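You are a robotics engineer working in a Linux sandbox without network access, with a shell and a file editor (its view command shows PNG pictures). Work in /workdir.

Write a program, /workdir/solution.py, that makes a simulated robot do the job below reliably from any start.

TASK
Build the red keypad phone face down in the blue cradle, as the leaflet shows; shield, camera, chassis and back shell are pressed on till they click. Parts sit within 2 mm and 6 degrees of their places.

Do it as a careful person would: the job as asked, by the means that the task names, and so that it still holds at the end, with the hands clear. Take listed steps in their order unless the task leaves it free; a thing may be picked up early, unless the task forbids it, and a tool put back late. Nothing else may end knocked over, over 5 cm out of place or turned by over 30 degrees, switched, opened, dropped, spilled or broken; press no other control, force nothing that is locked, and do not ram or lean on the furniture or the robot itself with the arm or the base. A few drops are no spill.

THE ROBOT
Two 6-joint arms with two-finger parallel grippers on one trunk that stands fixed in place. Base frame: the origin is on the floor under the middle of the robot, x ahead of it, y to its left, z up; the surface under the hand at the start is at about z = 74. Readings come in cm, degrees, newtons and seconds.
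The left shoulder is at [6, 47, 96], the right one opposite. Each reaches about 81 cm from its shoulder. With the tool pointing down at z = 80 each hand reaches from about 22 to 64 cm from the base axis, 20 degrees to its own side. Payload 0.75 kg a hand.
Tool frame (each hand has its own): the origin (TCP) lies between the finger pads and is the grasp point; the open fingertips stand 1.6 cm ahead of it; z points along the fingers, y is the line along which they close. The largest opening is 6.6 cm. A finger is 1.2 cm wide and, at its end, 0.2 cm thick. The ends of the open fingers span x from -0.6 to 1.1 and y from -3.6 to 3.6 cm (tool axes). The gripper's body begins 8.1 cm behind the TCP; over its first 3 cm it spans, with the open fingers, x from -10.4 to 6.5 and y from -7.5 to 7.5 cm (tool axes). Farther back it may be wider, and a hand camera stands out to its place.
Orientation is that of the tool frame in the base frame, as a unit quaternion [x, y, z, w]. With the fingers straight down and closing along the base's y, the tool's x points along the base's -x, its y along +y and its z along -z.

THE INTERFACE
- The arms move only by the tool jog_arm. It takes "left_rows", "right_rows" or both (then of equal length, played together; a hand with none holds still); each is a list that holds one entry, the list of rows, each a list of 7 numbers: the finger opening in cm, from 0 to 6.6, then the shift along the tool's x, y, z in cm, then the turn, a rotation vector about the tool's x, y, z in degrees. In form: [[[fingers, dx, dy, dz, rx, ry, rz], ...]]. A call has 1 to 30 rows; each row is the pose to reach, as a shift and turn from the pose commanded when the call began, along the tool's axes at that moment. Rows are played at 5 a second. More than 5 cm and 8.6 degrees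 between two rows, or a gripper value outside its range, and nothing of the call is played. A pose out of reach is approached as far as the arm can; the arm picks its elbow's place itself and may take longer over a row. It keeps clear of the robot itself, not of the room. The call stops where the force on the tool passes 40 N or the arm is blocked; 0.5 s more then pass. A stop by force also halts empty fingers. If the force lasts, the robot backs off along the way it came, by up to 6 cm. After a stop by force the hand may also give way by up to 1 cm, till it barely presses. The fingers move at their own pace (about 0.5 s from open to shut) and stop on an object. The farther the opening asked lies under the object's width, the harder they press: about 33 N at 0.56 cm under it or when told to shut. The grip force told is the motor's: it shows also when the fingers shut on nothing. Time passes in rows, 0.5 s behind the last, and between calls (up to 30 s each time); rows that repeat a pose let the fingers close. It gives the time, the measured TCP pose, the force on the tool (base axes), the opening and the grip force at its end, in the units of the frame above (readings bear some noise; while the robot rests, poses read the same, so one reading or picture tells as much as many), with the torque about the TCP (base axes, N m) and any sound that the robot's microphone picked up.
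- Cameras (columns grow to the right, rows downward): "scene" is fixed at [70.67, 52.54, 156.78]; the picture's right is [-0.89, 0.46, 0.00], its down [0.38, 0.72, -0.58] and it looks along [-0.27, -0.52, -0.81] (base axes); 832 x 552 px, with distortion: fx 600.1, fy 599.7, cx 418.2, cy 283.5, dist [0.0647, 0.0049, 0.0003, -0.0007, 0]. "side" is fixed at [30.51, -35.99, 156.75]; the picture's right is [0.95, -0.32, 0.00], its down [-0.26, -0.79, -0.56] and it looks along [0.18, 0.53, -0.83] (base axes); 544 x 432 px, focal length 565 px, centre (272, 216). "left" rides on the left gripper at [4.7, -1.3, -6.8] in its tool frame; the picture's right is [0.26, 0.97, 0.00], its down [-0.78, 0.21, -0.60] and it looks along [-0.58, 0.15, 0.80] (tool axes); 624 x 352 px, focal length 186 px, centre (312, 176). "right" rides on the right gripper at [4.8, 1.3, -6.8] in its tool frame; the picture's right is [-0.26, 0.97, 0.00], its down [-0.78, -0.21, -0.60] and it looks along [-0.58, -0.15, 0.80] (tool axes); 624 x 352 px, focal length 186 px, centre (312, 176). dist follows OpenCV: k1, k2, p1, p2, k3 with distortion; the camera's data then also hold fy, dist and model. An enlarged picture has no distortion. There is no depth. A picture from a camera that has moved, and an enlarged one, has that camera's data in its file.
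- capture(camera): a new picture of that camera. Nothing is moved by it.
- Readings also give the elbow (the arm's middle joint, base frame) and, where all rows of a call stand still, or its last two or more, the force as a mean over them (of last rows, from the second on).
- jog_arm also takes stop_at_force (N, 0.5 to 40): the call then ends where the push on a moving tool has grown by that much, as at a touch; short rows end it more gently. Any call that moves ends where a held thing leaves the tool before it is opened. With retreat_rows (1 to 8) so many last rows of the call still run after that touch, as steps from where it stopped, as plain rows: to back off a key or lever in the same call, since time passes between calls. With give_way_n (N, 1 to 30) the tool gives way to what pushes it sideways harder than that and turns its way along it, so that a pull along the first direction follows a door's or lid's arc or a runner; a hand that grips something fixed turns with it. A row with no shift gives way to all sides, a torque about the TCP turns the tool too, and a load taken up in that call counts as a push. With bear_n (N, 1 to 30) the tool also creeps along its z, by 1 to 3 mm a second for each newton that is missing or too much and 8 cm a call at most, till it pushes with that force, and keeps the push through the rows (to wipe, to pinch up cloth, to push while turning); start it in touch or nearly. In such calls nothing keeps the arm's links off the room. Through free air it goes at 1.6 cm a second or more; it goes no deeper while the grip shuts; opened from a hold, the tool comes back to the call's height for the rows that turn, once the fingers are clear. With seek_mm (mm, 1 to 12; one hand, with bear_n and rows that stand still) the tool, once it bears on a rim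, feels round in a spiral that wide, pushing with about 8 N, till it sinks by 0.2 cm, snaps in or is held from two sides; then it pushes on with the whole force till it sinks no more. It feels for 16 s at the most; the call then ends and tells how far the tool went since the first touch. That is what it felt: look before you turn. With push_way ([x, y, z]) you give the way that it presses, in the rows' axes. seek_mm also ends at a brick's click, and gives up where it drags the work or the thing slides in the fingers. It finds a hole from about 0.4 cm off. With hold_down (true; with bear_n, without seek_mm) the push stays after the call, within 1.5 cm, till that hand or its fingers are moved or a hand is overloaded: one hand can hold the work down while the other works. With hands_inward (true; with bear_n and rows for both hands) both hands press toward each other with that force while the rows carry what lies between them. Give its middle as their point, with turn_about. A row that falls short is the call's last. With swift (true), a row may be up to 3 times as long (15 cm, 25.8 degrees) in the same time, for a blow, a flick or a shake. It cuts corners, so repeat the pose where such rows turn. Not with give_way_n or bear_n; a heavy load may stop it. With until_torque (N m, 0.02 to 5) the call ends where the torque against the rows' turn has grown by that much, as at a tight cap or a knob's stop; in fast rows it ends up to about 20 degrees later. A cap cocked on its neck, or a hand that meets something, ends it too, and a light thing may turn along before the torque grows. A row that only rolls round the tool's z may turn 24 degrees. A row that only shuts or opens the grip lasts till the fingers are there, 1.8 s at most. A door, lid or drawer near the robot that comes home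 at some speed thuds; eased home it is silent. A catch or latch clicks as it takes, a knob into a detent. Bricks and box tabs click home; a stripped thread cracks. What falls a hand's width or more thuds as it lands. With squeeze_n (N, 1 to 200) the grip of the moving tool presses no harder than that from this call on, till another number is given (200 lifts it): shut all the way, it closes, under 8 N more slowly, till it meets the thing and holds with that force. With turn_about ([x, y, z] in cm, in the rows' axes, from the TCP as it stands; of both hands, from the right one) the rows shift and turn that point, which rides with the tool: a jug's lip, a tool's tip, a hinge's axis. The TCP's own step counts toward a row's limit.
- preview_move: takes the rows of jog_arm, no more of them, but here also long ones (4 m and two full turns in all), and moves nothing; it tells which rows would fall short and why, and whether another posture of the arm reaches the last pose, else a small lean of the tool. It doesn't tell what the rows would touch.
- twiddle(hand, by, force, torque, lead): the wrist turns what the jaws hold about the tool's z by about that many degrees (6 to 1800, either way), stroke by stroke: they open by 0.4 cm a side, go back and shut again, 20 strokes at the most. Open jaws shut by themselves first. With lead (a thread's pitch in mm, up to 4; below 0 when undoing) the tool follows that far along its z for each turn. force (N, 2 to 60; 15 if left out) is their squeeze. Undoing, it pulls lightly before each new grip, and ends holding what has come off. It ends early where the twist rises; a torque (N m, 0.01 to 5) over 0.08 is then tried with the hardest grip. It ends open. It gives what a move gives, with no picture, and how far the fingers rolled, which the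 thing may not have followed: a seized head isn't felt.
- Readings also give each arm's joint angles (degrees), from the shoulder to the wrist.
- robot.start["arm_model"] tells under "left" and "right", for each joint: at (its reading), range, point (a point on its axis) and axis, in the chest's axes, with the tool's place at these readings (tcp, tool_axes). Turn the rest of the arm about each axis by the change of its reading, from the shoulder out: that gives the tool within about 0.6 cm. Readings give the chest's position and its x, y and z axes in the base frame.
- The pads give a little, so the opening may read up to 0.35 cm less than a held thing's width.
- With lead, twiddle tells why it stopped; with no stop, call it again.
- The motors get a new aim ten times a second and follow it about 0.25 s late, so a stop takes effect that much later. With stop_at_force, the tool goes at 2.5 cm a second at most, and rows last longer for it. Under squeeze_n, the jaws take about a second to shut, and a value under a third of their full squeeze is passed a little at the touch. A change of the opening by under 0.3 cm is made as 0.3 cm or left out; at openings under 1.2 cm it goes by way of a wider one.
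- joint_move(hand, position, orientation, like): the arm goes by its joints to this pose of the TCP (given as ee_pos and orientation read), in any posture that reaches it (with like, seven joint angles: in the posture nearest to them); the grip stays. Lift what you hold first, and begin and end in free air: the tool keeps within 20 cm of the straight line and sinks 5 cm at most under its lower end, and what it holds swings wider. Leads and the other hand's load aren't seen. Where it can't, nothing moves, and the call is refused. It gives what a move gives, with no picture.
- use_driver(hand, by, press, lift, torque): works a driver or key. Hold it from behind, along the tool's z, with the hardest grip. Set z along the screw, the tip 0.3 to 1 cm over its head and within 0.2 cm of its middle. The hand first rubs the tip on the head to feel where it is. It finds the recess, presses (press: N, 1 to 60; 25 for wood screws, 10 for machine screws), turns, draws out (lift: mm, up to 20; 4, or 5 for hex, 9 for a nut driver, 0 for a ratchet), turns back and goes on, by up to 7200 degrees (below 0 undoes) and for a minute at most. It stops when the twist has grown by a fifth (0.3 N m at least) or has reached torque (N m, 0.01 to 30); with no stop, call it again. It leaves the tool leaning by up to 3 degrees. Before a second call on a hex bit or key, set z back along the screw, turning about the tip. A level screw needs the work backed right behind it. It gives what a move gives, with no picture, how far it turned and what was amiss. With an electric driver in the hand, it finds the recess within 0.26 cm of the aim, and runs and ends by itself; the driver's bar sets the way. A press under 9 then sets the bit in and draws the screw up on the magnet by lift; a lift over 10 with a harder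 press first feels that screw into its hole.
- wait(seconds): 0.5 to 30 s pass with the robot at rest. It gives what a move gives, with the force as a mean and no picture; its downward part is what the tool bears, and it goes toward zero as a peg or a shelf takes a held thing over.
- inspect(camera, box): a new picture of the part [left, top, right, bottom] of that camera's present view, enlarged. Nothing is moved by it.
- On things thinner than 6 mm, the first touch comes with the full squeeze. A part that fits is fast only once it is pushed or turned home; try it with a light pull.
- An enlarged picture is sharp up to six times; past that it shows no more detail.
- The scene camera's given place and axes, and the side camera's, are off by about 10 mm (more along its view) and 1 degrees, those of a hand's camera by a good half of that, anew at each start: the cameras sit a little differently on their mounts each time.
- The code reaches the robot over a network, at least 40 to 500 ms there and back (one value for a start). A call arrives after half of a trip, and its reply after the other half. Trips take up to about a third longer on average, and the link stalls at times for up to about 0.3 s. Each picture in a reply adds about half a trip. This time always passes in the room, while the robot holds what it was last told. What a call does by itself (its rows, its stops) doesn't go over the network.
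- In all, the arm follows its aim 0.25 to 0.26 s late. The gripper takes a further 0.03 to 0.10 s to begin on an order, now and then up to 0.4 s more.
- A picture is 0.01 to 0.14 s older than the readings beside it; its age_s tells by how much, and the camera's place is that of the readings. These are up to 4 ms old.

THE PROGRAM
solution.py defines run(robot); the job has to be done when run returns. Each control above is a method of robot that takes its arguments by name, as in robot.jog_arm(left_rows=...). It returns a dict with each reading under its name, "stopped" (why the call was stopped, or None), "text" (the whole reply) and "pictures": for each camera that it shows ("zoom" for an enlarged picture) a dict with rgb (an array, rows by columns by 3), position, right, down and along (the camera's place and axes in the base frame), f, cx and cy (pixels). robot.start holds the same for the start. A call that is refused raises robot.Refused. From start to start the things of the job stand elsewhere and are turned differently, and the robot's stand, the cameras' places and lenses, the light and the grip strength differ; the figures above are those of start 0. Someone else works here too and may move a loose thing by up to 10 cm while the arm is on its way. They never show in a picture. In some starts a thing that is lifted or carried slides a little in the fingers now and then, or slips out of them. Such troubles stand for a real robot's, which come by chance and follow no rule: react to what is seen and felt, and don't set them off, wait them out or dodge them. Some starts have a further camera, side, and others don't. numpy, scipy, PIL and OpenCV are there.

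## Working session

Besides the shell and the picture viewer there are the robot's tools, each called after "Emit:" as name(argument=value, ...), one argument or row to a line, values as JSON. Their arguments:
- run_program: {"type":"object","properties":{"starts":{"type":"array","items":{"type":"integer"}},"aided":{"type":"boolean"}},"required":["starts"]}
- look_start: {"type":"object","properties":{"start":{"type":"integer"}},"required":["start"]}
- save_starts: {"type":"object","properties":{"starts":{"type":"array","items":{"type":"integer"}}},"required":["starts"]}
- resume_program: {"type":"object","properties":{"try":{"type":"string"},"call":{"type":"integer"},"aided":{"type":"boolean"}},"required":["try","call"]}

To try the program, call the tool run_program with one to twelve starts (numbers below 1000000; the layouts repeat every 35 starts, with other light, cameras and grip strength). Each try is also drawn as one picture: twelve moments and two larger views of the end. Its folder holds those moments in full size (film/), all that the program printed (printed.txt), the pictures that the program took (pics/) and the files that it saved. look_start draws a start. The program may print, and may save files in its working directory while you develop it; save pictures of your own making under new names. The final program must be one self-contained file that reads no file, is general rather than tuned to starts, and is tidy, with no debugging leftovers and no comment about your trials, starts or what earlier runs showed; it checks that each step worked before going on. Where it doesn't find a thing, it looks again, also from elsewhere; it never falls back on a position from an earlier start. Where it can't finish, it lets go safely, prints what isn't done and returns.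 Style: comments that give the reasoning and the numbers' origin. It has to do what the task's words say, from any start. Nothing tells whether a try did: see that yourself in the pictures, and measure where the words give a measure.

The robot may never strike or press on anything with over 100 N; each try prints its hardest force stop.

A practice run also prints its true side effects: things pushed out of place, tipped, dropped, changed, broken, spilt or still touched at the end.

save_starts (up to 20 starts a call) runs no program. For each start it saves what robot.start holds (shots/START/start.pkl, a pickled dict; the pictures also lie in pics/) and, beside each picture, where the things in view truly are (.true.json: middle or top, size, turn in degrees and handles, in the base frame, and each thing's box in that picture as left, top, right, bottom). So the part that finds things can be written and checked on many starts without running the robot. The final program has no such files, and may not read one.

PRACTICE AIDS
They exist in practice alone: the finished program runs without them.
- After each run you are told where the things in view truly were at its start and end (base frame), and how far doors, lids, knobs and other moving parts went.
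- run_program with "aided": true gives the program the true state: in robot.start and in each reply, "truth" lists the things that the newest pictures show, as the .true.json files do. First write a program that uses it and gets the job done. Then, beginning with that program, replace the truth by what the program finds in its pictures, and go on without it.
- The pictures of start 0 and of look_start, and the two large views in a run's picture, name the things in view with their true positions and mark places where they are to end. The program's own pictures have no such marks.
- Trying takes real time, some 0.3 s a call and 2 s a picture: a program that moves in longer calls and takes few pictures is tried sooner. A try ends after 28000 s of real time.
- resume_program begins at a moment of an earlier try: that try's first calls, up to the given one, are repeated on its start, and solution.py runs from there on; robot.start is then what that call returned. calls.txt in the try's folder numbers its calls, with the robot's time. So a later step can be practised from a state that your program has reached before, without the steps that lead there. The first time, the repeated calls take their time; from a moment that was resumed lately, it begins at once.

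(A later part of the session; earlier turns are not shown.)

```bash
cd /workdir; cat src/d_arm.py
```

```text
from a_geometry import *
from c_vision import *

# --------------------------------------------------------------------- arm

MOVING = [0, 1, 3, 4, 5, 6]  # the third of the seven joints is locked
# Friction: a joint stands still while its command minus its angle lies in a band, but for a slow creep toward the
# band's middle. Middle and half width in degrees, and the share crept in one call; fitted to small moves in free air.
BAND_MIDDLE = np.array([0.0, -1.48, -0.43, 0.05, -0.02, 0.05])
BAND_HALF = np.array([0.2, 1.22, 0.52, 0.13, 0.25, 0.23])
CREEP = np.array([0.11, 0.03, 0.15, 0.02, 0.08, 0.05])
# The robot plays each pose with a random error: so many degrees in each joint, and so many cm along the arm.
JITTER, REACH_JITTER = np.array([0.06, 0.17, 0.1, 0.12, 0.13, 0.17]), 0.06
STIFFNESS = np.array([1.5, 5.0, 6.5, 0.5, 2.5, 0.25])  # N m a degree, from pressing on the table
OPEN = 6.6
TIP = np.array([0.3, 0.0, 1.6])  # between the fingertips, in the tool's frame


class Linkage:
    """Kinematics of one arm in the base frame: waist, shoulder, elbow and a three-axis wrist."""

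    def __init__(self, start, hand):
        model = start["arm_model"][hand]
        points = np.array(model["point"])
        self.shoulder = points[1] + start["chest position"]
        upper = points[3] - points[1]
        self.upper, self.fore, self.hand = map(length, (upper, points[5] - points[3], model["tcp"] - points[5]))
        # The upper arm is cranked: it leans forward by this much at a reading of zero.
        forward = np.cross(model["axis"][1], UP)
        self.crank = np.degrees(np.arctan2(upper @ forward, upper[2])) - model["at"][1]
        mirror = np.sign(model["axis"][0][2])
        self.signs = np.array([mirror, 1, 1, mirror, 1, mirror])
        self.limits = np.array(model["range"])[MOVING]
        self.farthest = self.limits[1, 1] - 0.3  # the shoulder's forward limit is what ends the reach

    def forward(self, joints):
        a = np.moveaxis(joints * self.signs, -1, 0)
        return (pose(place=self.shoulder) @ spin(2, a[0]) @ spin(1, a[1] + self.crank) @ shift(0, 0, self.upper)
                @ spin(1, a[2] - self.crank) @ shift(0, 0, self.fore)
                @ spin(2, a[3]) @ spin(1, a[4]) @ shift(0, 0, self.hand) @ spin(2, a[5]))

    def backward(self, T):
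        """Joint angles with the elbow up and the wrist bent down; a pose out of reach gives a straight arm."""
        wrist = T[..., :3, 3] - self.hand * T[..., :3, 2] - self.shoulder
        waist = np.degrees(np.arctan2(wrist[..., 1], wrist[..., 0]))
        cosine = (length(wrist) ** 2 - self.upper ** 2 - self.fore ** 2) / (2 * self.upper * self.fore)
        bend = np.arccos(np.clip(cosine, -1, 1))
        dip = np.arctan2(self.fore * np.sin(bend), self.upper + self.fore * np.cos(bend))
        lean = angle(wrist, UP) - np.degrees(dip)
        bend = np.degrees(bend)
        M = inverse(spin(2, waist) @ spin(1, lean + bend)) @ T
        wrist_angles = np.degrees([np.arctan2(M[..., 1, 2], M[..., 0, 2]), np.arccos(np.clip(M[..., 2, 2], -1, 1)),
                                   np.arctan2(M[..., 2, 1], -M[..., 2, 0])])
        return np.stack([waist, lean - self.crank, bend + self.crank, *wrist_angles], -1) * self.signs

    def room(self, joints):
        """Degrees left before a joint's limit, a nearly straight elbow or a nearly straight wrist."""
        to_limit = np.minimum(joints - self.limits[:, 0], self.limits[:, 1] - joints).min(-1)
        return np.minimum(to_limit, np.minimum((joints[..., 2] - self.crank - 18) / 2, joints[..., 4] - 15))


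class Arm:
    """One arm: where its tool truly is in the scene, learnt from its camera, and how to bring it somewhere."""

    # Errors to be learnt: the scene's pose in the base frame, joint zeros, sag of the joints under their load,
    # and a fixed error of the tool's frame. Their usual sizes come from fits to many views.
    DOUBT = np.r_[10, 10, 1, 0.7, 0.7, 8, np.full(6, 3.0), np.full(3, 0.7), np.full(3, 0.1), np.full(3, 0.4)]
    UNEXPLAINED = np.r_[np.full(3, 0.03), np.full(3, 0.08)]

    def __init__(self, robot, hand):
        self.robot, self.hand, self.linkage = robot, hand, Linkage(robot.start, hand)
        self.side = np.sign(self.linkage.shoulder[1])
        self.snaps, self.held, self.other = 0, None, None
        self.read(robot.start)
        self.command, self.opening = self.linkage.forward(self.joints), OPEN
        self.read_mount = inverse(self.command) @ Picture(robot.start["pictures"][hand]).read_pose
        self.mount, self.cast = self.read_mount, np.zeros(3)
        self.band_offset, self.jitter, self.adrift = np.zeros(6), np.zeros(6), False
        self.base, self.errors, self.error_spread = np.eye(4), np.zeros(len(self.DOUBT)), spread(self.DOUBT)
        self.fixes, self.leftover = [], np.zeros(6)
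        self.fingers = [Thing("finger", finger(side)) for side in SIDES]

    # ---- where the tool is

    def read(self, reply):
        tool = pose(Rotation.from_quat(reply[self.hand + "_orientation"]).as_matrix(), reply[self.hand + "_ee_pos"])
        self.joints, self.gap = self.linkage.backward(tool), reply[self.hand + "_finger_gap"]

    def _sagged(self, joints, errors):
        """True joint angles: the zeros are off, and shoulder, elbow and wrist yield with their level lever."""
        linkage, true = self.linkage, joints + errors[..., 6:12]
        upper, fore = sine(joints[..., 1] + linkage.crank), sine(joints[..., 1] + joints[..., 2])
        hand = sine(joints[..., 1] + joints[..., 2] + joints[..., 4] * np.cos(np.radians(joints[..., 3])))
        true[..., [1, 2, 4]] += errors[..., 12:15] * vector(upper + fore + 0.3 * hand, fore + 0.3 * hand, hand)
        return true

    def _ends(self, errors):
        return inverse(nudged(self.base, errors[..., :6])), nudged(np.eye(4), errors[..., 15:])

    def _model(self, joints, errors):
        before, after = self._ends(errors)
        return before @ self.linkage.forward(self._sagged(joints, errors)) @ after

    def _sensitivity(self, joints):
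        """The modelled tool poses and their derivatives by the errors."""
        count = len(self.errors)
        tools = self._model(joints[..., None, :], self.errors + 1e-3 * np.eye(count + 1, count, -1))
        return tools[..., 0, :, :], np.swapaxes(difference(tools[..., 1:, :, :], tools[..., :1, :, :]), -1, -2) / 1e-3

    def _nearness(self, joints):
        """What the model left unexplained at the last fix still holds close to that posture."""
        return np.exp(-length(joints - self.fixes[-1][0]) / 25) if self.fixes else np.zeros(np.shape(joints)[:-1])

    def tool_at(self, joints):
        return nudged(self._model(joints, self.errors), self._nearness(joints)[..., None] * self.leftover)

    def joints_for(self, tools):
        before, after = self._ends(self.errors)
        true = self.linkage.backward(inverse(before) @ tools @ inverse(after))
        leftover = self._nearness(true - self.errors[6:12])[..., None] * self.leftover
        true = self.linkage.backward(inverse(before) @ nudged(tools, -leftover) @ inverse(after))
        joints = true
        for _ in range(3):
            joints = joints + true - self._sagged(joints, self.errors)
        return joints

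    def room(self, tools):
        """Degrees that the joints have to spare at these tool poses; negative where they are out of reach."""
        joints = self.joints_for(tools)
        true_bend = self._sagged(joints, self.errors)[..., 2] - self.linkage.crank
        return np.minimum(self.linkage.room(joints), (true_bend - 18) / 2)

    @property
    def tool(self):
        return self.tool_at(self.joints)

    def tool_spread(self):
        slopes = self._sensitivity(self.joints)[1]
        return slopes @ self.error_spread @ slopes.T + spread(self.UNEXPLAINED * (2.5 - self._nearness(self.joints)))

    def learn(self, tool):
        """Note where the tool was seen to be, and fit the errors to all such fixes."""
        # Fixes from nearly the same posture share their error, so the newest stands for them all.
        self.fixes = [fix for fix in self.fixes if length(fix[0] - self.joints) > 6] + [(self.joints, tool)]
        joints, seen = map(np.array, zip(*self.fixes))
        for _ in range(3):
            tools, slopes = self._sensitivity(joints)
            misses = difference(seen, tools) / self.UNEXPLAINED
            weights = 1 / np.sqrt(1 + np.mean(misses ** 2, 1) / 100)[:, None]
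            rows = (slopes * (weights / self.UNEXPLAINED)[..., None]).reshape(-1, len(self.errors))
            self.error_spread = np.linalg.inv(rows.T @ rows + spread(1 / self.DOUBT))
            pull = rows.T @ (misses * weights).ravel() - self.errors / self.DOUBT ** 2
            self.errors = self.errors + self.error_spread @ pull
        self.leftover = difference(tool, self._model(self.joints, self.errors))

    # ---- pictures

    def picture(self, point=None, across=None):
        """A new picture: the whole view, or an enlargement that is so many cm high at a point of the tool's frame."""
        if point is None:
            shot = self.robot.capture(camera=self.hand)["pictures"][self.hand]
        else:
            whole = Picture(self.robot.start["pictures"][self.hand])
            seen = carry(inverse(self.mount), point)
            half = whole.size / 2 * np.clip(across * whole.f / seen[2] / whole.size[1], 1 / 6, 1)
            middle = np.clip(whole.pixels(seen), half, whole.size - half)
            box = np.rint(np.r_[middle - half, middle + half]).astype(int).tolist()
            shot = self.robot.inspect(camera=self.hand, box=box)["pictures"]["zoom"]
        picture = Picture(shot, point is None)
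        picture.joints = self.joints = self.linkage.backward(picture.read_pose @ inverse(self.read_mount))
        return picture

    def riders(self, tool):
        """The fingers and what they hold, posed for this pose of the tool."""
        for thing, side in zip(self.fingers, SIDES):
            thing.pose = tool @ shift(0, side * self.gap / 2, 0)
        if self.held:
            self.held.pose = tool @ self.held.grip
        return self.fingers + [self.held] * bool(self.held)

    # ---- moving

    def release(self):
        """Note that the held part has left the fingers."""
        self.riders(self.tool)
        self.held.grip, self.held.known, self.held = None, False, None

    def heed(self, reply):
        """Take in the reply to a move. Raises Stopped if the robot has cut the move short."""
        self.read(reply)
        # A push fit snaps as it goes home and pops if it comes out again.
        sounds = reply["text"].partition("heard:")[2].partition("\n")[0]
        self.snaps += sounds.count("snap") - sounds.count("pop")
        short = "out of reach" in reply["text"]
        self.adrift |= short
        # After a stop the robot commands both arms to about where they are; only a move by the joints makes it certain.
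        for arm in (self, self.other) if reply["stopped"] else ():
            arm.read(reply)
            arm.command, arm.adrift = arm.linkage.forward(arm.joints + arm.band(arm.joints)[0]), True
        if self.held and (self.gap < 0.1 or "left the tool" in reply["text"]):
            self.release()
            raise Stopped
        if reply["stopped"] or short:
            raise Stopped

    def jog(self, commands, **options):
        """Play poses of the base frame as rows, with more between them where a step would be too long."""
        while len(commands):
            batch = [self.command]
            while len(commands) and len(batch) <= 30:
                step = difference(commands[0], batch[-1])
                pieces = int(max(length(step[:3]) / 4.5, length(step[3:]) / 8)) + 1
                batch.append(nudged(batch[-1], step / pieces))
                commands = commands[1:] if pieces == 1 else commands
            rows = difference(inverse(self.command) @ np.array(batch[1:]), np.eye(4))
            self.command = batch[-1]
            rows = [[self.opening, *row] for row in rows.tolist()]
            self.heed(self.robot.jog_arm(**{self.hand + "_rows": [rows]}, **options))

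    def jump(self, tool):
        """A move by the joints, in free air, to a pose of the base frame."""
        with suppress(self.robot.Refused):
            reply = self.robot.joint_move(hand=self.hand, position=tool[:3, 3].tolist(),
                                          orientation=Rotation.from_matrix(tool[:3, :3]).as_quat().tolist(),
                                          like=np.insert(self.linkage.backward(tool), 2, 0).tolist())
            self.command, self.adrift = tool, False
            self.heed(reply)

    def grip(self, opening, seconds=0.5, **options):
        """Work the fingers, with a fine move that keeps their tips in place and down, then rest till they are there."""
        self.opening = float(np.clip(opening, 0, OPEN))
        self.edge(carry(self.tool, TIP) - 0.04 * UP, True, **options)
        self.heed(self.robot.wait(seconds=seconds))

    def band(self, joints):
        """Middles and half widths of the friction bands. The shoulder's sinks and widens as the arm reaches out."""
        lever = sine(joints[..., 1] + self.linkage.crank) + sine(joints[..., 1] + joints[..., 2])
        load = (lever - 1.6)[..., None] * np.eye(6)[1]
        return BAND_MIDDLE + self.band_offset - 0.9 * load, BAND_HALF + 0.5 * load

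    def follow(self, path, pace):
        """Go through joint angles, at pace cm a row. Each command leads by the band, so all joints set off together."""
        path = np.vstack([self.joints, path])
        steps = np.abs(difference(self.linkage.forward(path[1:]), self.linkage.forward(path[:-1])))
        cost = np.r_[0, np.cumsum(np.maximum(length(steps[:, :3]) / pace, length(steps[:, 3:]) / 6) + 1e-6)]
        # The first rows take up the bands, and the last ones slow down.
        marks = np.r_[0, 0, np.arange(0.4, cost[-1] - 0.5), max(cost[-1] - 0.25, cost[-1] * 0.7), cost[-1]]
        rows = np.array([np.interp(marks, cost, joint) for joint in path.T]).T
        ways = np.diff(rows[1:], axis=0)
        leads = np.clip(ways[np.clip(np.arange(len(rows)) - 2, 0, None)] / 0.03, -1, 1)
        middles, halves = self.band(rows)
        commands = rows + middles + leads * halves
        commands[0] = (commands[1] + self.linkage.backward(self.command)) / 2
        self.jog(self.linkage.forward(commands))
        self.jitter = np.zeros(6)

    def straight(self, tool, pace=0.8):
        """A straight move of the tool to a pose of the scene."""
        start = self.tool
        self.follow(self.joints_for(nudged(start, np.outer(np.linspace(0.1, 1, 10), difference(tool, start)))), pace)

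    def edge(self, goal, touching=False, upright=0.6, **options):
        """A fine move that brings the fingertips to a point; upright is the weight of a miss in height. The command is
        only shifted, since the robot plays turns with an error of about 0.3 degrees. The shift allows for the joints
        that will stick, and keeps the shoulder's command off its limit."""
        before, commanded = self.joints, self.linkage.backward(self.command)
        probes = 0.01 * np.eye(6)
        tools = self.tool_at(np.vstack([before, before + probes]))
        here = carry(tools, TIP)
        point_slopes, turn_slopes = (here[1:] - here[0]) / 0.01, difference(tools[1:], tools[0])[:, 3:] / 0.01
        command_slopes = (self.linkage.backward(nudged(self.command, probes[:3])) - commanded) / 0.01
        middle, half = self.band(before)
        wrist = carry(self.command, [0, 0, -self.linkage.hand])
        along = REACH_JITTER * unit(wrist - self.linkage.shoulder) @ command_slopes
        draws = DICE.normal(size=(20, 1, 7)) @ np.vstack([np.diag(JITTER), along])
        draws = np.vstack([draws, -draws])

        def slack(shifts):
            """Each joint's command, counted from the middle of its band. A small shift keeps most of the last error."""
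            kept = 0.8 * np.exp(-length(shifts) / 1.5)[..., None] * self.jitter
            return commanded + shifts @ command_slopes - middle - before + kept

        def motion(slacks):
            return slacks - np.clip(slacks, -half, half) * (1 - CREEP)

        def merit(shifts):
            moved = motion(slack(shifts) + draws)
            miss = (here[0] + moved @ point_slopes - goal) * [1, 1, upright]
            beyond = np.maximum(commanded[1] + shifts @ command_slopes[:, 1] - self.linkage.farthest, 0)
            badness = np.mean(length(miss) ** 2 + (0.04 * length(moved @ turn_slopes)) ** 2, 0)
            return -badness - (0.01 * length(shifts)) ** 2 - beyond ** 2

        way = self.base[:3, :3] @ (goal - here[0])
        step = max((climb(merit, way, spread([size] * 3), 9) for size in (0.2, 0.8)), key=lambda found: found[1])[0]
        # A row that stands still makes the wrist wander, by 1 mm at the tips.
        step, pieces = unit(step) * max(length(step), 0.04), int(length(step) / 0.25) + 1
        self.jog(nudged(self.command, np.outer(np.arange(1, pieces + 1) / pieces, np.r_[step, 0, 0, 0])), **options)
        if not touching:
            # How each joint has moved tells the error that it was played with; a little of that error is lasting.
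            usual, grid = np.hypot(JITTER, along), np.linspace(-4, 4, 41)[:, None]
            guesses = slack(step) + grid * usual
            misses = (motion(guesses) + before - self.joints) / (0.06 + 0.15 * usual)
            odds = np.exp(-0.5 * grid ** 2) * (np.exp(-0.5 * misses ** 2) + 1e-9)
            told = self.linkage.backward(self.command) - middle - before
            error = np.sum(odds * guesses, 0) / odds.sum(0) - told
            self.jitter, self.band_offset = 0.9 * error, 0.98 * self.band_offset - 0.1 * error

    def bear_down(self, point, forces, snaps):
        """Press with a point of the tool's frame that rests on something, harder and harder till so many snaps are
        heard or the point slides off. Each joint's command leads by its own share of the load: a command that is
        merely lowered would also push sideways, with some two thirds of the force."""
        heights = carry(self.linkage.forward(self.joints + 0.01 * np.eye(7, 6, -1)), point)[:, 2]
        per_newton = np.degrees(heights[0] - heights[1:]) / STIFFNESS
        rest, spot, wanted, last = self.linkage.backward(self.command), carry(self.tool, point), self.snaps + snaps, 0
        for force in np.minimum(forces, (self.linkage.farthest - rest[1]) / per_newton[1]):
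            ramp = np.r_[np.linspace(last, force, 6)[1:], force, force]
            self.jog(self.linkage.forward(rest + np.outer(ramp, per_newton)))
            last = force
            if self.snaps >= wanted or length((carry(self.tool, point) - spot)[:2]) > 0.3:
                break
        self.jog(self.linkage.forward(rest + np.outer(np.linspace(last, 0, 5)[1:], per_newton)))
```

```bash
cd /workdir; cat src/h_job.py
```

```text
from g_plan import *

# ------------------------------------------------------------------ the job

HOVER = 3.0  # height from which a part or its place is first looked at closely
PRESSES = (12, 20, 27, 33)  # N, in turn; push fits take 6 to 30, and the robot stops at 40
# Where to aim, try by try, beside a place. If a part catches three times, the place may be seen a little off.
ASIDE = 0.08 * vector([0, 0, 0, 1, 0, -1, 0, 0], [0, 0, 0, 0, 1, 0, -1, 0], 0)
SQUEEZE = 14  # N; the parts weigh a few grams, and the pads sink in under a hard grip


class Builder:
    def __init__(self, robot):
        left, right = Arm(robot, "left"), Arm(robot, "right")
        left.other, right.other = right, left
        self.scene, self.arms = Scene(), [left, right]
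        self.active = None  # the arm that is over the bench; the other one is parked
        self.taken_from, self.hold_seen, self.empty_grips = None, False, 0

    # ---- getting about

    @staticmethod
    def parking(arm):
        """A pose of the base frame, high and near the shoulder, that leaves the bench to the other arm."""
        return pose(place=arm.linkage.shoulder + [19, -5 * arm.side, 6]) @ DOWN

    def travel(self, arm, joints):
        """Go by the joints, lifted just enough to clear everything, so that a part that slips has a short fall."""
        if self.active not in (None, arm):
            self.park()
        self.active = arm
        relief = Relief(self.scene.things(), 1.2)
        if arm.opening == 0 and not arm.held:
            arm.grip(arm.gap + 0.5)
        # Among the parts there is no room to open the fingers wide.
        if arm.adrift or (not arm.held and relief.depth(arm.tool, finger_points(arm.gap, OPEN)) > -0.3):
            arm.straight(above(arm.tool, 2.5))
        if arm.adrift:
            arm.jump(above(arm.command, 1))
        arm.opening = 0 if arm.held else OPEN
        tools = arm.tool_at(np.linspace(arm.joints, joints, 25))
        points = [BODY_POINTS, finger_points(arm.gap, arm.gap if arm.held else OPEN)[::4]]
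        if arm.held:
            points.append(carry(arm.held.grip, arm.held.feet[::3]))
        lift = relief.depth(tools, np.vstack(points)) + 2
        # Rise and sink at 45 degrees at most between neighbouring points.
        lift = np.clip(np.max(lift - length(tools[:, None, :3, 3] - tools[:, :3, 3]), 1), 0, 25)
        up, down = above(tools[0], np.linspace(0, lift[0], 4)), above(tools[-1], np.linspace(lift[-1], 0, 4))
        path = arm.joints_for(np.vstack([up[1:], above(tools, lift), down[1:]]))
        arm.follow(np.clip(path, *(arm.linkage.limits + [1, -1]).T), 1.8 if arm.held else 2.5)

    def park(self):
        arm = self.active
        if arm and arm.fixes:
            self.travel(arm, arm.linkage.backward(self.parking(arm)))
        elif arm:
            arm.jump(self.parking(arm))
        self.active = None

    @staticmethod
    def insist(step, *arguments):
        """Do a step, afresh if the robot has cut a move short."""
        for _ in range(3):
            with suppress(Stopped):
                return step(*arguments)
        raise Trouble("the arm keeps meeting something")

    # ---- finding things

    def find_bench(self, arm):
        """Calibrate an arm's camera, and find the bench from high above with it."""
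        self.park()
        self.active, arm.base = arm, shift(48, 4, 74)  # the middle of the stretch of table that both arms reach
        for x, y, way in ((33, 12, 0), (36, 18, -15), (30, 6, 15), (38, 8, 0), (33, 22, -25)):
            arm.jump(shift(x, y * arm.side, 103) @ leaning(180 + way * arm.side, -36))
            if arm.mount is arm.read_mount and calibrate_mount(arm) < 0.7:
                arm.mount = arm.read_mount
            elif self.scene.look(arm):
                return
        raise Trouble(f"the {arm.hand} camera does not find the cradle")

    def view(self, point, distance=17, whim=0.0):
        """Look at a point of the scene with whichever arm suits; gives the arm and its pictures, if any."""
        planner = Planner(self.scene, None)
        offers = [(*planner.viewpoint(arm, point, distance, whim), arm) for arm in self.arms if arm.fixes]
        cost, tool, arm = min(offers, key=lambda offer: offer[0] + 2 * (offer[2] is not self.active))
        if not np.isfinite(cost):
            return arm, None
        self.travel(arm, arm.joints_for(tool))
        return arm, self.scene.look(arm)

    def sight(self, part, point, distance, whim):
        arm, pictures = self.view(point, distance, whim)
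        return bool(pictures) and self.scene.find(arm, part, pictures[0])

    def hunt(self, part, everywhere=True):
        """Find a part: first where it was last, then all over the bench, and once more from other sides."""
        last = part.centre() * [1, 1, 0] + MAT * UP
        stations = lattice([-15, -5, 6], np.arange(-24, 25, 12), [MAT])
        stations = stations[np.argsort(length(stations - last))]
        views = [(last, 17, 0), (last, 14, 3)]
        if everywhere:
            views += [(point, distance, whim) for distance, whim in ((17, 0), (15, 3)) for point in (*stations, last)]
        for point, distance, whim in views:
            # What shows poorly, or far from the middle of the view, must show again in a view of its own.
            if self.sight(part, point, distance, whim) and (
                    self.scene.shares[part] > 0.6 and length((part.centre() - point)[:2]) < 4 - 2 * part.covers
                    or self.sight(part, part.centre(), 15, 1)):
                return
        if everywhere:
            raise Trouble(f"the {part.name} is nowhere to be seen")

    def survey(self):
        """Find every part. Large ones come first, so that they aren't mistaken for small ones of their colour."""
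        parts = sorted(self.scene.parts, key=lambda part: -part.size[0] * part.size[1])
        for arm in self.arms:
            self.insist(arm.jump, self.parking(arm))
        for arm in self.arms[::-1]:
            self.insist(self.find_bench, arm)
            for part in parts:
                if not part.known and part.pose[1, 3] * arm.side > 0:
                    self.insist(self.hunt, part, False)
        for part in parts:
            if not part.known:
                self.insist(self.hunt, part)

    def check(self, arm, part, across=None):
        """A close look at a part; if it isn't quite where it should be, search around there. False if it isn't seen."""
        part.known = True
        pictures = self.scene.look(arm, part.centre(), across or 2.2 + 0.6 * part.size[1])
        if pictures and self.scene.shares.get(part, 0) < 0.75:
            self.scene.refind(arm, part, pictures)
        if pictures and part is not arm.held:
            self.scene.review(arm, part, pictures)
        # With the right pose 0.6 to 0.85 of a part's edges are found, with a wrong one seldom more than a third.
        seen = bool(pictures) and self.scene.shares.get(part, 1) > 0.45
        part.known = seen or part is arm.held
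        # A light host can be knocked out of its place. A cover hides too much of its host to tell.
        if pictures and not part.covers and in_cradle(part.centre()) and self.scene.shares.get(part.host, 1) < 0.3:
            part.host.known = False
        return seen

    # ---- fine moves

    @staticmethod
    def line_up(arm, tool, within):
        """Come down to 1.3 cm over a pose, again if need be, till the tool is turned as wanted, within degrees."""
        for attempt in range(4):
            if attempt:
                arm.straight(above(tool, 2.5))
            arm.straight(above(tool, 1.3))
            if length(difference(tool, arm.tool)[3:]) < within:
                return

    @staticmethod
    def sink(arm, tool, heights, within):
        """Go down over a pose by fine moves. At the last height, go on till the fingertips are within so many cm.
        False if they stay much farther off."""
        goals = carry(tool, TIP) + np.outer([*heights, *heights[-1:] * 9], UP)
        for number, goal in enumerate(goals):
            miss = (carry(arm.tool, TIP) - goal) / (within * np.array([1, 1, 1.5 + 0.3 * heights[-1] / within]))
            repeats = number - len(heights)
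            if repeats >= 0 and length(miss) < 1 + 0.12 * repeats:
                return True
            arm.edge(goal, upright=np.clip(0.6 + 0.3 * repeats, 0.6, 2))
        return length(carry(arm.tool, TIP) - goals[-1]) < 3 * within

    @staticmethod
    def land(arm, tool, within):
        """Go down the last bit to a pose at which the held part touches. False if it has caught on something."""
        for height in (0.1, -0.02, -0.02, -0.04):
            arm.edge(carry(tool, TIP) + height * UP, touching=True)
            miss = carry(arm.tool, TIP) - carry(tool, TIP)
            if miss[2] < 0.06 and length(miss[:2]) < within:
                return True
        # The lowest wall of a pocket is 1.3 mm high.
        return miss[2] < (0.12 if length(miss[:2]) > within else 0.18)

    # ---- handling

    def pick(self, arm, part, grasp):
        """Take a part and lift it, unless it isn't where the grasp was planned for or the fingers close on it badly."""
        planned, width, square = part.pose, float(grip_width(part, grasp)), is_square(part, grasp)
        self.travel(arm, arm.joints_for(above(part.pose @ grasp, HOVER)))
        for stage in range(2):
            seen = self.check(arm, part)
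            if not seen or length(carry(part.pose, part.hull) - carry(planned, part.hull)).max() > 0.25 + 0.02 * width:
                return
            if stage == 0:
                planner, tool = Planner(self.scene, part), part.pose @ grasp
                spare = planner.spare(planner.roomy, tool, width, (1.1, 0.8, 0.55), 0)
                arm.opening = min(width + spare, OPEN)
                self.line_up(arm, tool, 1.0)
        # Fingers that have shut on nothing were too high.
        tool = above(part.pose @ grasp, -0.04 * min(self.empty_grips, 3))
        if not self.sink(arm, tool, (0.6, 0.2, 0), 0.05):
            return
        arm.grip(0, 1.2, squeeze_n=SQUEEZE)
        self.empty_grips = self.empty_grips + 1 if arm.gap < 0.12 else 0
        # Under this squeeze the opening reads 0.03 to 0.15 cm less than the part's width.
        sunk = (carry(tool, TIP) - carry(arm.tool, TIP))[2]
        if not (width - 0.35 if square else 0.12) < arm.gap < width + 0.08 or sunk > 0.17:
            return
        # The fingers centre the part between them and turn it square to their tips.
        grip = inverse(arm.tool) @ part.pose
        skew = square * np.degrees((grip[:3, :3] @ grasp[:3, 1])[0])
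        grip = nudged(grip, [0, -carry(grip, part.body.middle)[1], 0, 0, 0, skew], TIP)
        tool, part.known, self.taken_from = arm.tool, False, arm.tool @ grip
        # A hand that stays down has hold of something fixed as well.
        for height in (1.5, 2.5):
            arm.straight(above(tool, height))
            if arm.gap > 0.1 and arm.tool[2, 3] > tool[2, 3] + 0.5:
                arm.held, part.grip = part, grip
                part.spread = self.scene.LOOSE / (4 if square else 1)
                self.in_hand(arm)
                return

    def in_hand(self, arm, across=None):
        """Look at the held part, which updates its pose in the fingers. False if it isn't seen there."""
        arm.riders(arm.tool)
        self.hold_seen = self.check(arm, arm.held, across)
        return self.hold_seen

    def aim(self, arm, place, planned):
        """Look at the held part and at the pose that place() gives for it. Gives the tool pose that takes it there,
        raised till the fingers have room. Raises Stopped if the hold, the place or the reach is not as planned."""
        part, seen, welcome = arm.held, self.hold_seen, arm.held.welcome()
        lost = self.in_hand(arm, 3 + 0.6 * part.size[1]) < seen or part.welcome() < welcome
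        slip, tool = difference(part.grip, planned), place() @ inverse(part.grip)
        if lost or length(slip[:3]) > 0.3 or length(slip[3:]) > 6 or arm.room(tool) < 0:
            raise Stopped
        planner = Planner(self.scene, part)
        return above(tool, np.clip(planner.overlap(planner.tight, tool[None], [arm.gap])[0], 0, 0.3))

    def lower(self, arm, place, precise):
        """Bring the held part down to a pose, afresh if it catches on something."""
        part, planned = arm.held, arm.held.grip
        clear = 0.55 if part.covers else 0.3  # the pins and the cradle's guides stand 0.4 high, the pockets' walls 0.2
        within = 0.6 if precise and not part.small else 1.2
        self.travel(arm, arm.joints_for(above(place() @ inverse(planned), HOVER)))
        for attempt, aside in enumerate(ASIDE if precise else ASIDE[:1]):
            if attempt:
                arm.straight(above(arm.tool, clear + 0.1), 0.5)
            tool = self.aim(arm, place, planned)
            # A part that has caught on something may have tilted in the fingers.
            if not attempt or length(difference(tool, arm.tool)[3:]) > 2 * within:
                self.line_up(arm, tool, within)
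                if precise:
                    self.sink(arm, self.aim(arm, place, planned), (clear + 0.6, clear + 0.35), 0.1)
                tool = self.aim(arm, place, planned)
            # What is left of the tool's turn can't be mended now, so aim the part's middle rather than the fingertips.
            turned = arm.tool[:3, :3]
            tool = pose(turned, carry(tool @ part.grip, part.middle) - turned @ carry(part.grip, part.middle) + aside)
            self.sink(arm, tool, (clear + 0.15, clear), 0.035 if precise else 0.2)
            if self.land(arm, tool, 0.1 if precise else 0.5):
                if part.small or part.covers or not precise:
                    return
                # A flat part sinks too little into its place for the arm to tell, but it can be seen to fit.
                self.aim(arm, place, planned)
                if np.abs(part.offset()[:2]).max() < 0.055:
                    return

    def put(self, arm, place, precise):
        """Lower the held part to a pose and let it go; place gives the pose, which follows the latest look."""
        part = arm.held
        self.lower(arm, place, precise)
        planner, width = Planner(self.scene, part), grip_width(part, inverse(part.grip))
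        spare = planner.spare(planner.tight, arm.tool, width, (0.8, 0.55), 0.03)
        arm.release()
        arm.grip(max(width + spare, arm.gap + SPARE + 0.1))
        if arm.gap < arm.opening - 0.15:
            # Fingers that have opened against walls would lift them.
            arm.grip((width + arm.gap) / 2)
        arm.straight(above(arm.tool, 2.0), 0.5)
        arm.grip(min(width + 2.5, OPEN))
        # A part that neither is in its place nor shows plainly is sought afresh, from another side.
        part.spread = self.scene.LOOSE
        part.known = precise and self.check(arm, part) and (
            part.seated(0.22 if part.clicks else 0.11) or (self.scene.shares.get(part, 0) > 0.75 and not part.small))

    def deliver(self, arm, bearable):
        """Put the held part in its place (True) or, if this hold won't do for that, where it can be taken afresh."""
        part = arm.held
        planner, grasp = Planner(self.scene, part), inverse(part.grip)[None]
        (cost,), (offer,) = planner.seating(arm, grasp, 0.3)
        if self.hold_seen and part.welcome() and cost < bearable:
            self.put(arm, lambda: part.goal() @ offer, True)
            return True
        spot = planner.detour(self.arms, [(arm, grasp, np.zeros(1))])[3]
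        self.put(arm, lambda: self.taken_from if spot is None else spot, False)
        return False

    def press(self, part):
        """Press on the middle of a part with the shut fingertips till it clicks."""
        top = part.high * UP
        point = carry(part.pose, top)
        arm, tool, edge = Planner(self.scene, part).push(self.arms, point)
        self.travel(arm, arm.joints_for(above(tool, HOVER)))
        if not (self.check(arm, part) and part.welcome() and part.seated(0.3, 5)):
            return
        arm.opening = 0
        tool = pose(place=carry(part.pose, top) - point) @ tool
        self.line_up(arm, tool, 2)
        part.known = False
        if self.sink(arm, tool, (0.6, 0.25), 0.07):
            arm.edge(carry(tool, TIP), touching=True)
            arm.bear_down(edge, PRESSES, max(self.clicks_lacking(part), 1))
        arm.straight(above(arm.tool, 3))
        arm.grip(OPEN)
        part.spread = self.scene.LOOSE
        self.check(arm, part)

    # ---- fitting

    def clicks_lacking(self, part):
        """How many of the push fits up to this part have not been heard to go home, or have popped out since."""
        parts = self.scene.parts
        return sum(each.clicks for each in parts[:parts.index(part) + 1]) - sum(arm.snaps for arm in self.arms)

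    def fit(self, part):
        """Bring one part into its place. Each round goes on from what is known of the part by then."""
        tried, puts, presses, lacking = [], 0, 0, 1
        for _ in range(70):
            # The more holds have failed, the more awkward a direct way to the place may be.
            bearable = 9 + 3 * len(tried)
            with suppress(Stopped):
                if self.active and self.active.held:
                    puts += self.deliver(self.active, bearable)
                elif part.clicks and self.clicks_lacking(part) < (lacking if presses > 1 else 1):
                    return self.scene.assume_seated(part)
                elif not part.welcome():
                    self.refit(part.host)
                    part.known &= not in_cradle(part.centre())
                elif not part.known:
                    self.hunt(part)
                elif not part.clicks and (part.passable() if part.fitted or puts > 2 else part.seated(0.11)):
                    return
                elif part.clicks and part.seated(0.3, 3.3 if puts < 4 else 5) and presses < 2:
                    presses, lacking = presses + 1, lacking if presses else self.clicks_lacking(part)
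                    self.press(part)
                else:
                    tried, presses = tried + [Planner(self.scene, part).first_hold(self.arms, tried, bearable)], 0
                    self.pick(tried[-1][0], part, tried[-1][1])
        raise Trouble(f"the {part.name} does not go into its place")

    def refit(self, part):
        """Seek a part that seems to have left its place and bring it back, together with all that sits in it.
        A part that has clicked home moves only with its host."""
        while part.clicks:
            part = part.host
        riders = [each for each in self.scene.parts if each.fitted and part in each.seats()]
        for each in (part, *riders):
            each.known = False
        part.load(riders)
        self.fit(part)
        part.load([])
        for rider in riders:
            self.scene.assume_seated(rider)

    def confirm(self, parts):
        """Look whether parts are still in their places. Gives the first one that isn't, if any."""
        arm = self.view(2 * UP, 15)[0]
        return next((part for part in parts if not (self.check(arm, part) and part.passable())), None)

    def secure(self, parts):
        """Before parts get covered, see to it that all of them are in place and that none has popped out."""
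        loose = [part for part in parts if not (part.clicks and part.small)]
        while loose and (stray := self.insist(self.confirm, loose)):
            self.refit(stray)
            loose = loose[loose.index(stray) + 1:]
        for part in parts:
            if part.clicks and part.small and self.clicks_lacking(parts[-1]) > 0:
                self.insist(self.press, part)

    def build(self):
        self.survey()
        bare = []
        for part in self.scene.parts:
            if part.covers:
                self.secure(bare)
                bare = []
            self.fit(part)
            part.fitted = True
            bare.append(part)
        self.secure(bare)
        if self.clicks_lacking(bare[-1]) > 0:
            raise Trouble("one of the push fits has come loose again")

    def finish(self):
        """Put back a part that is still held, and take the hand away."""
        while self.active and self.active.held:
            self.put(self.active, lambda: self.taken_from, False)
        self.park()


def run(robot):
    builder = Builder(robot)
    try:
        builder.build()
    except Trouble as trouble:
        missing = ", ".join(part.name for part in builder.scene.parts if not part.fitted)
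        print(f"Not finished: {trouble}." + f" Not fitted: {missing}." * bool(missing))
    with suppress(Trouble):
        builder.insist(builder.finish)
```

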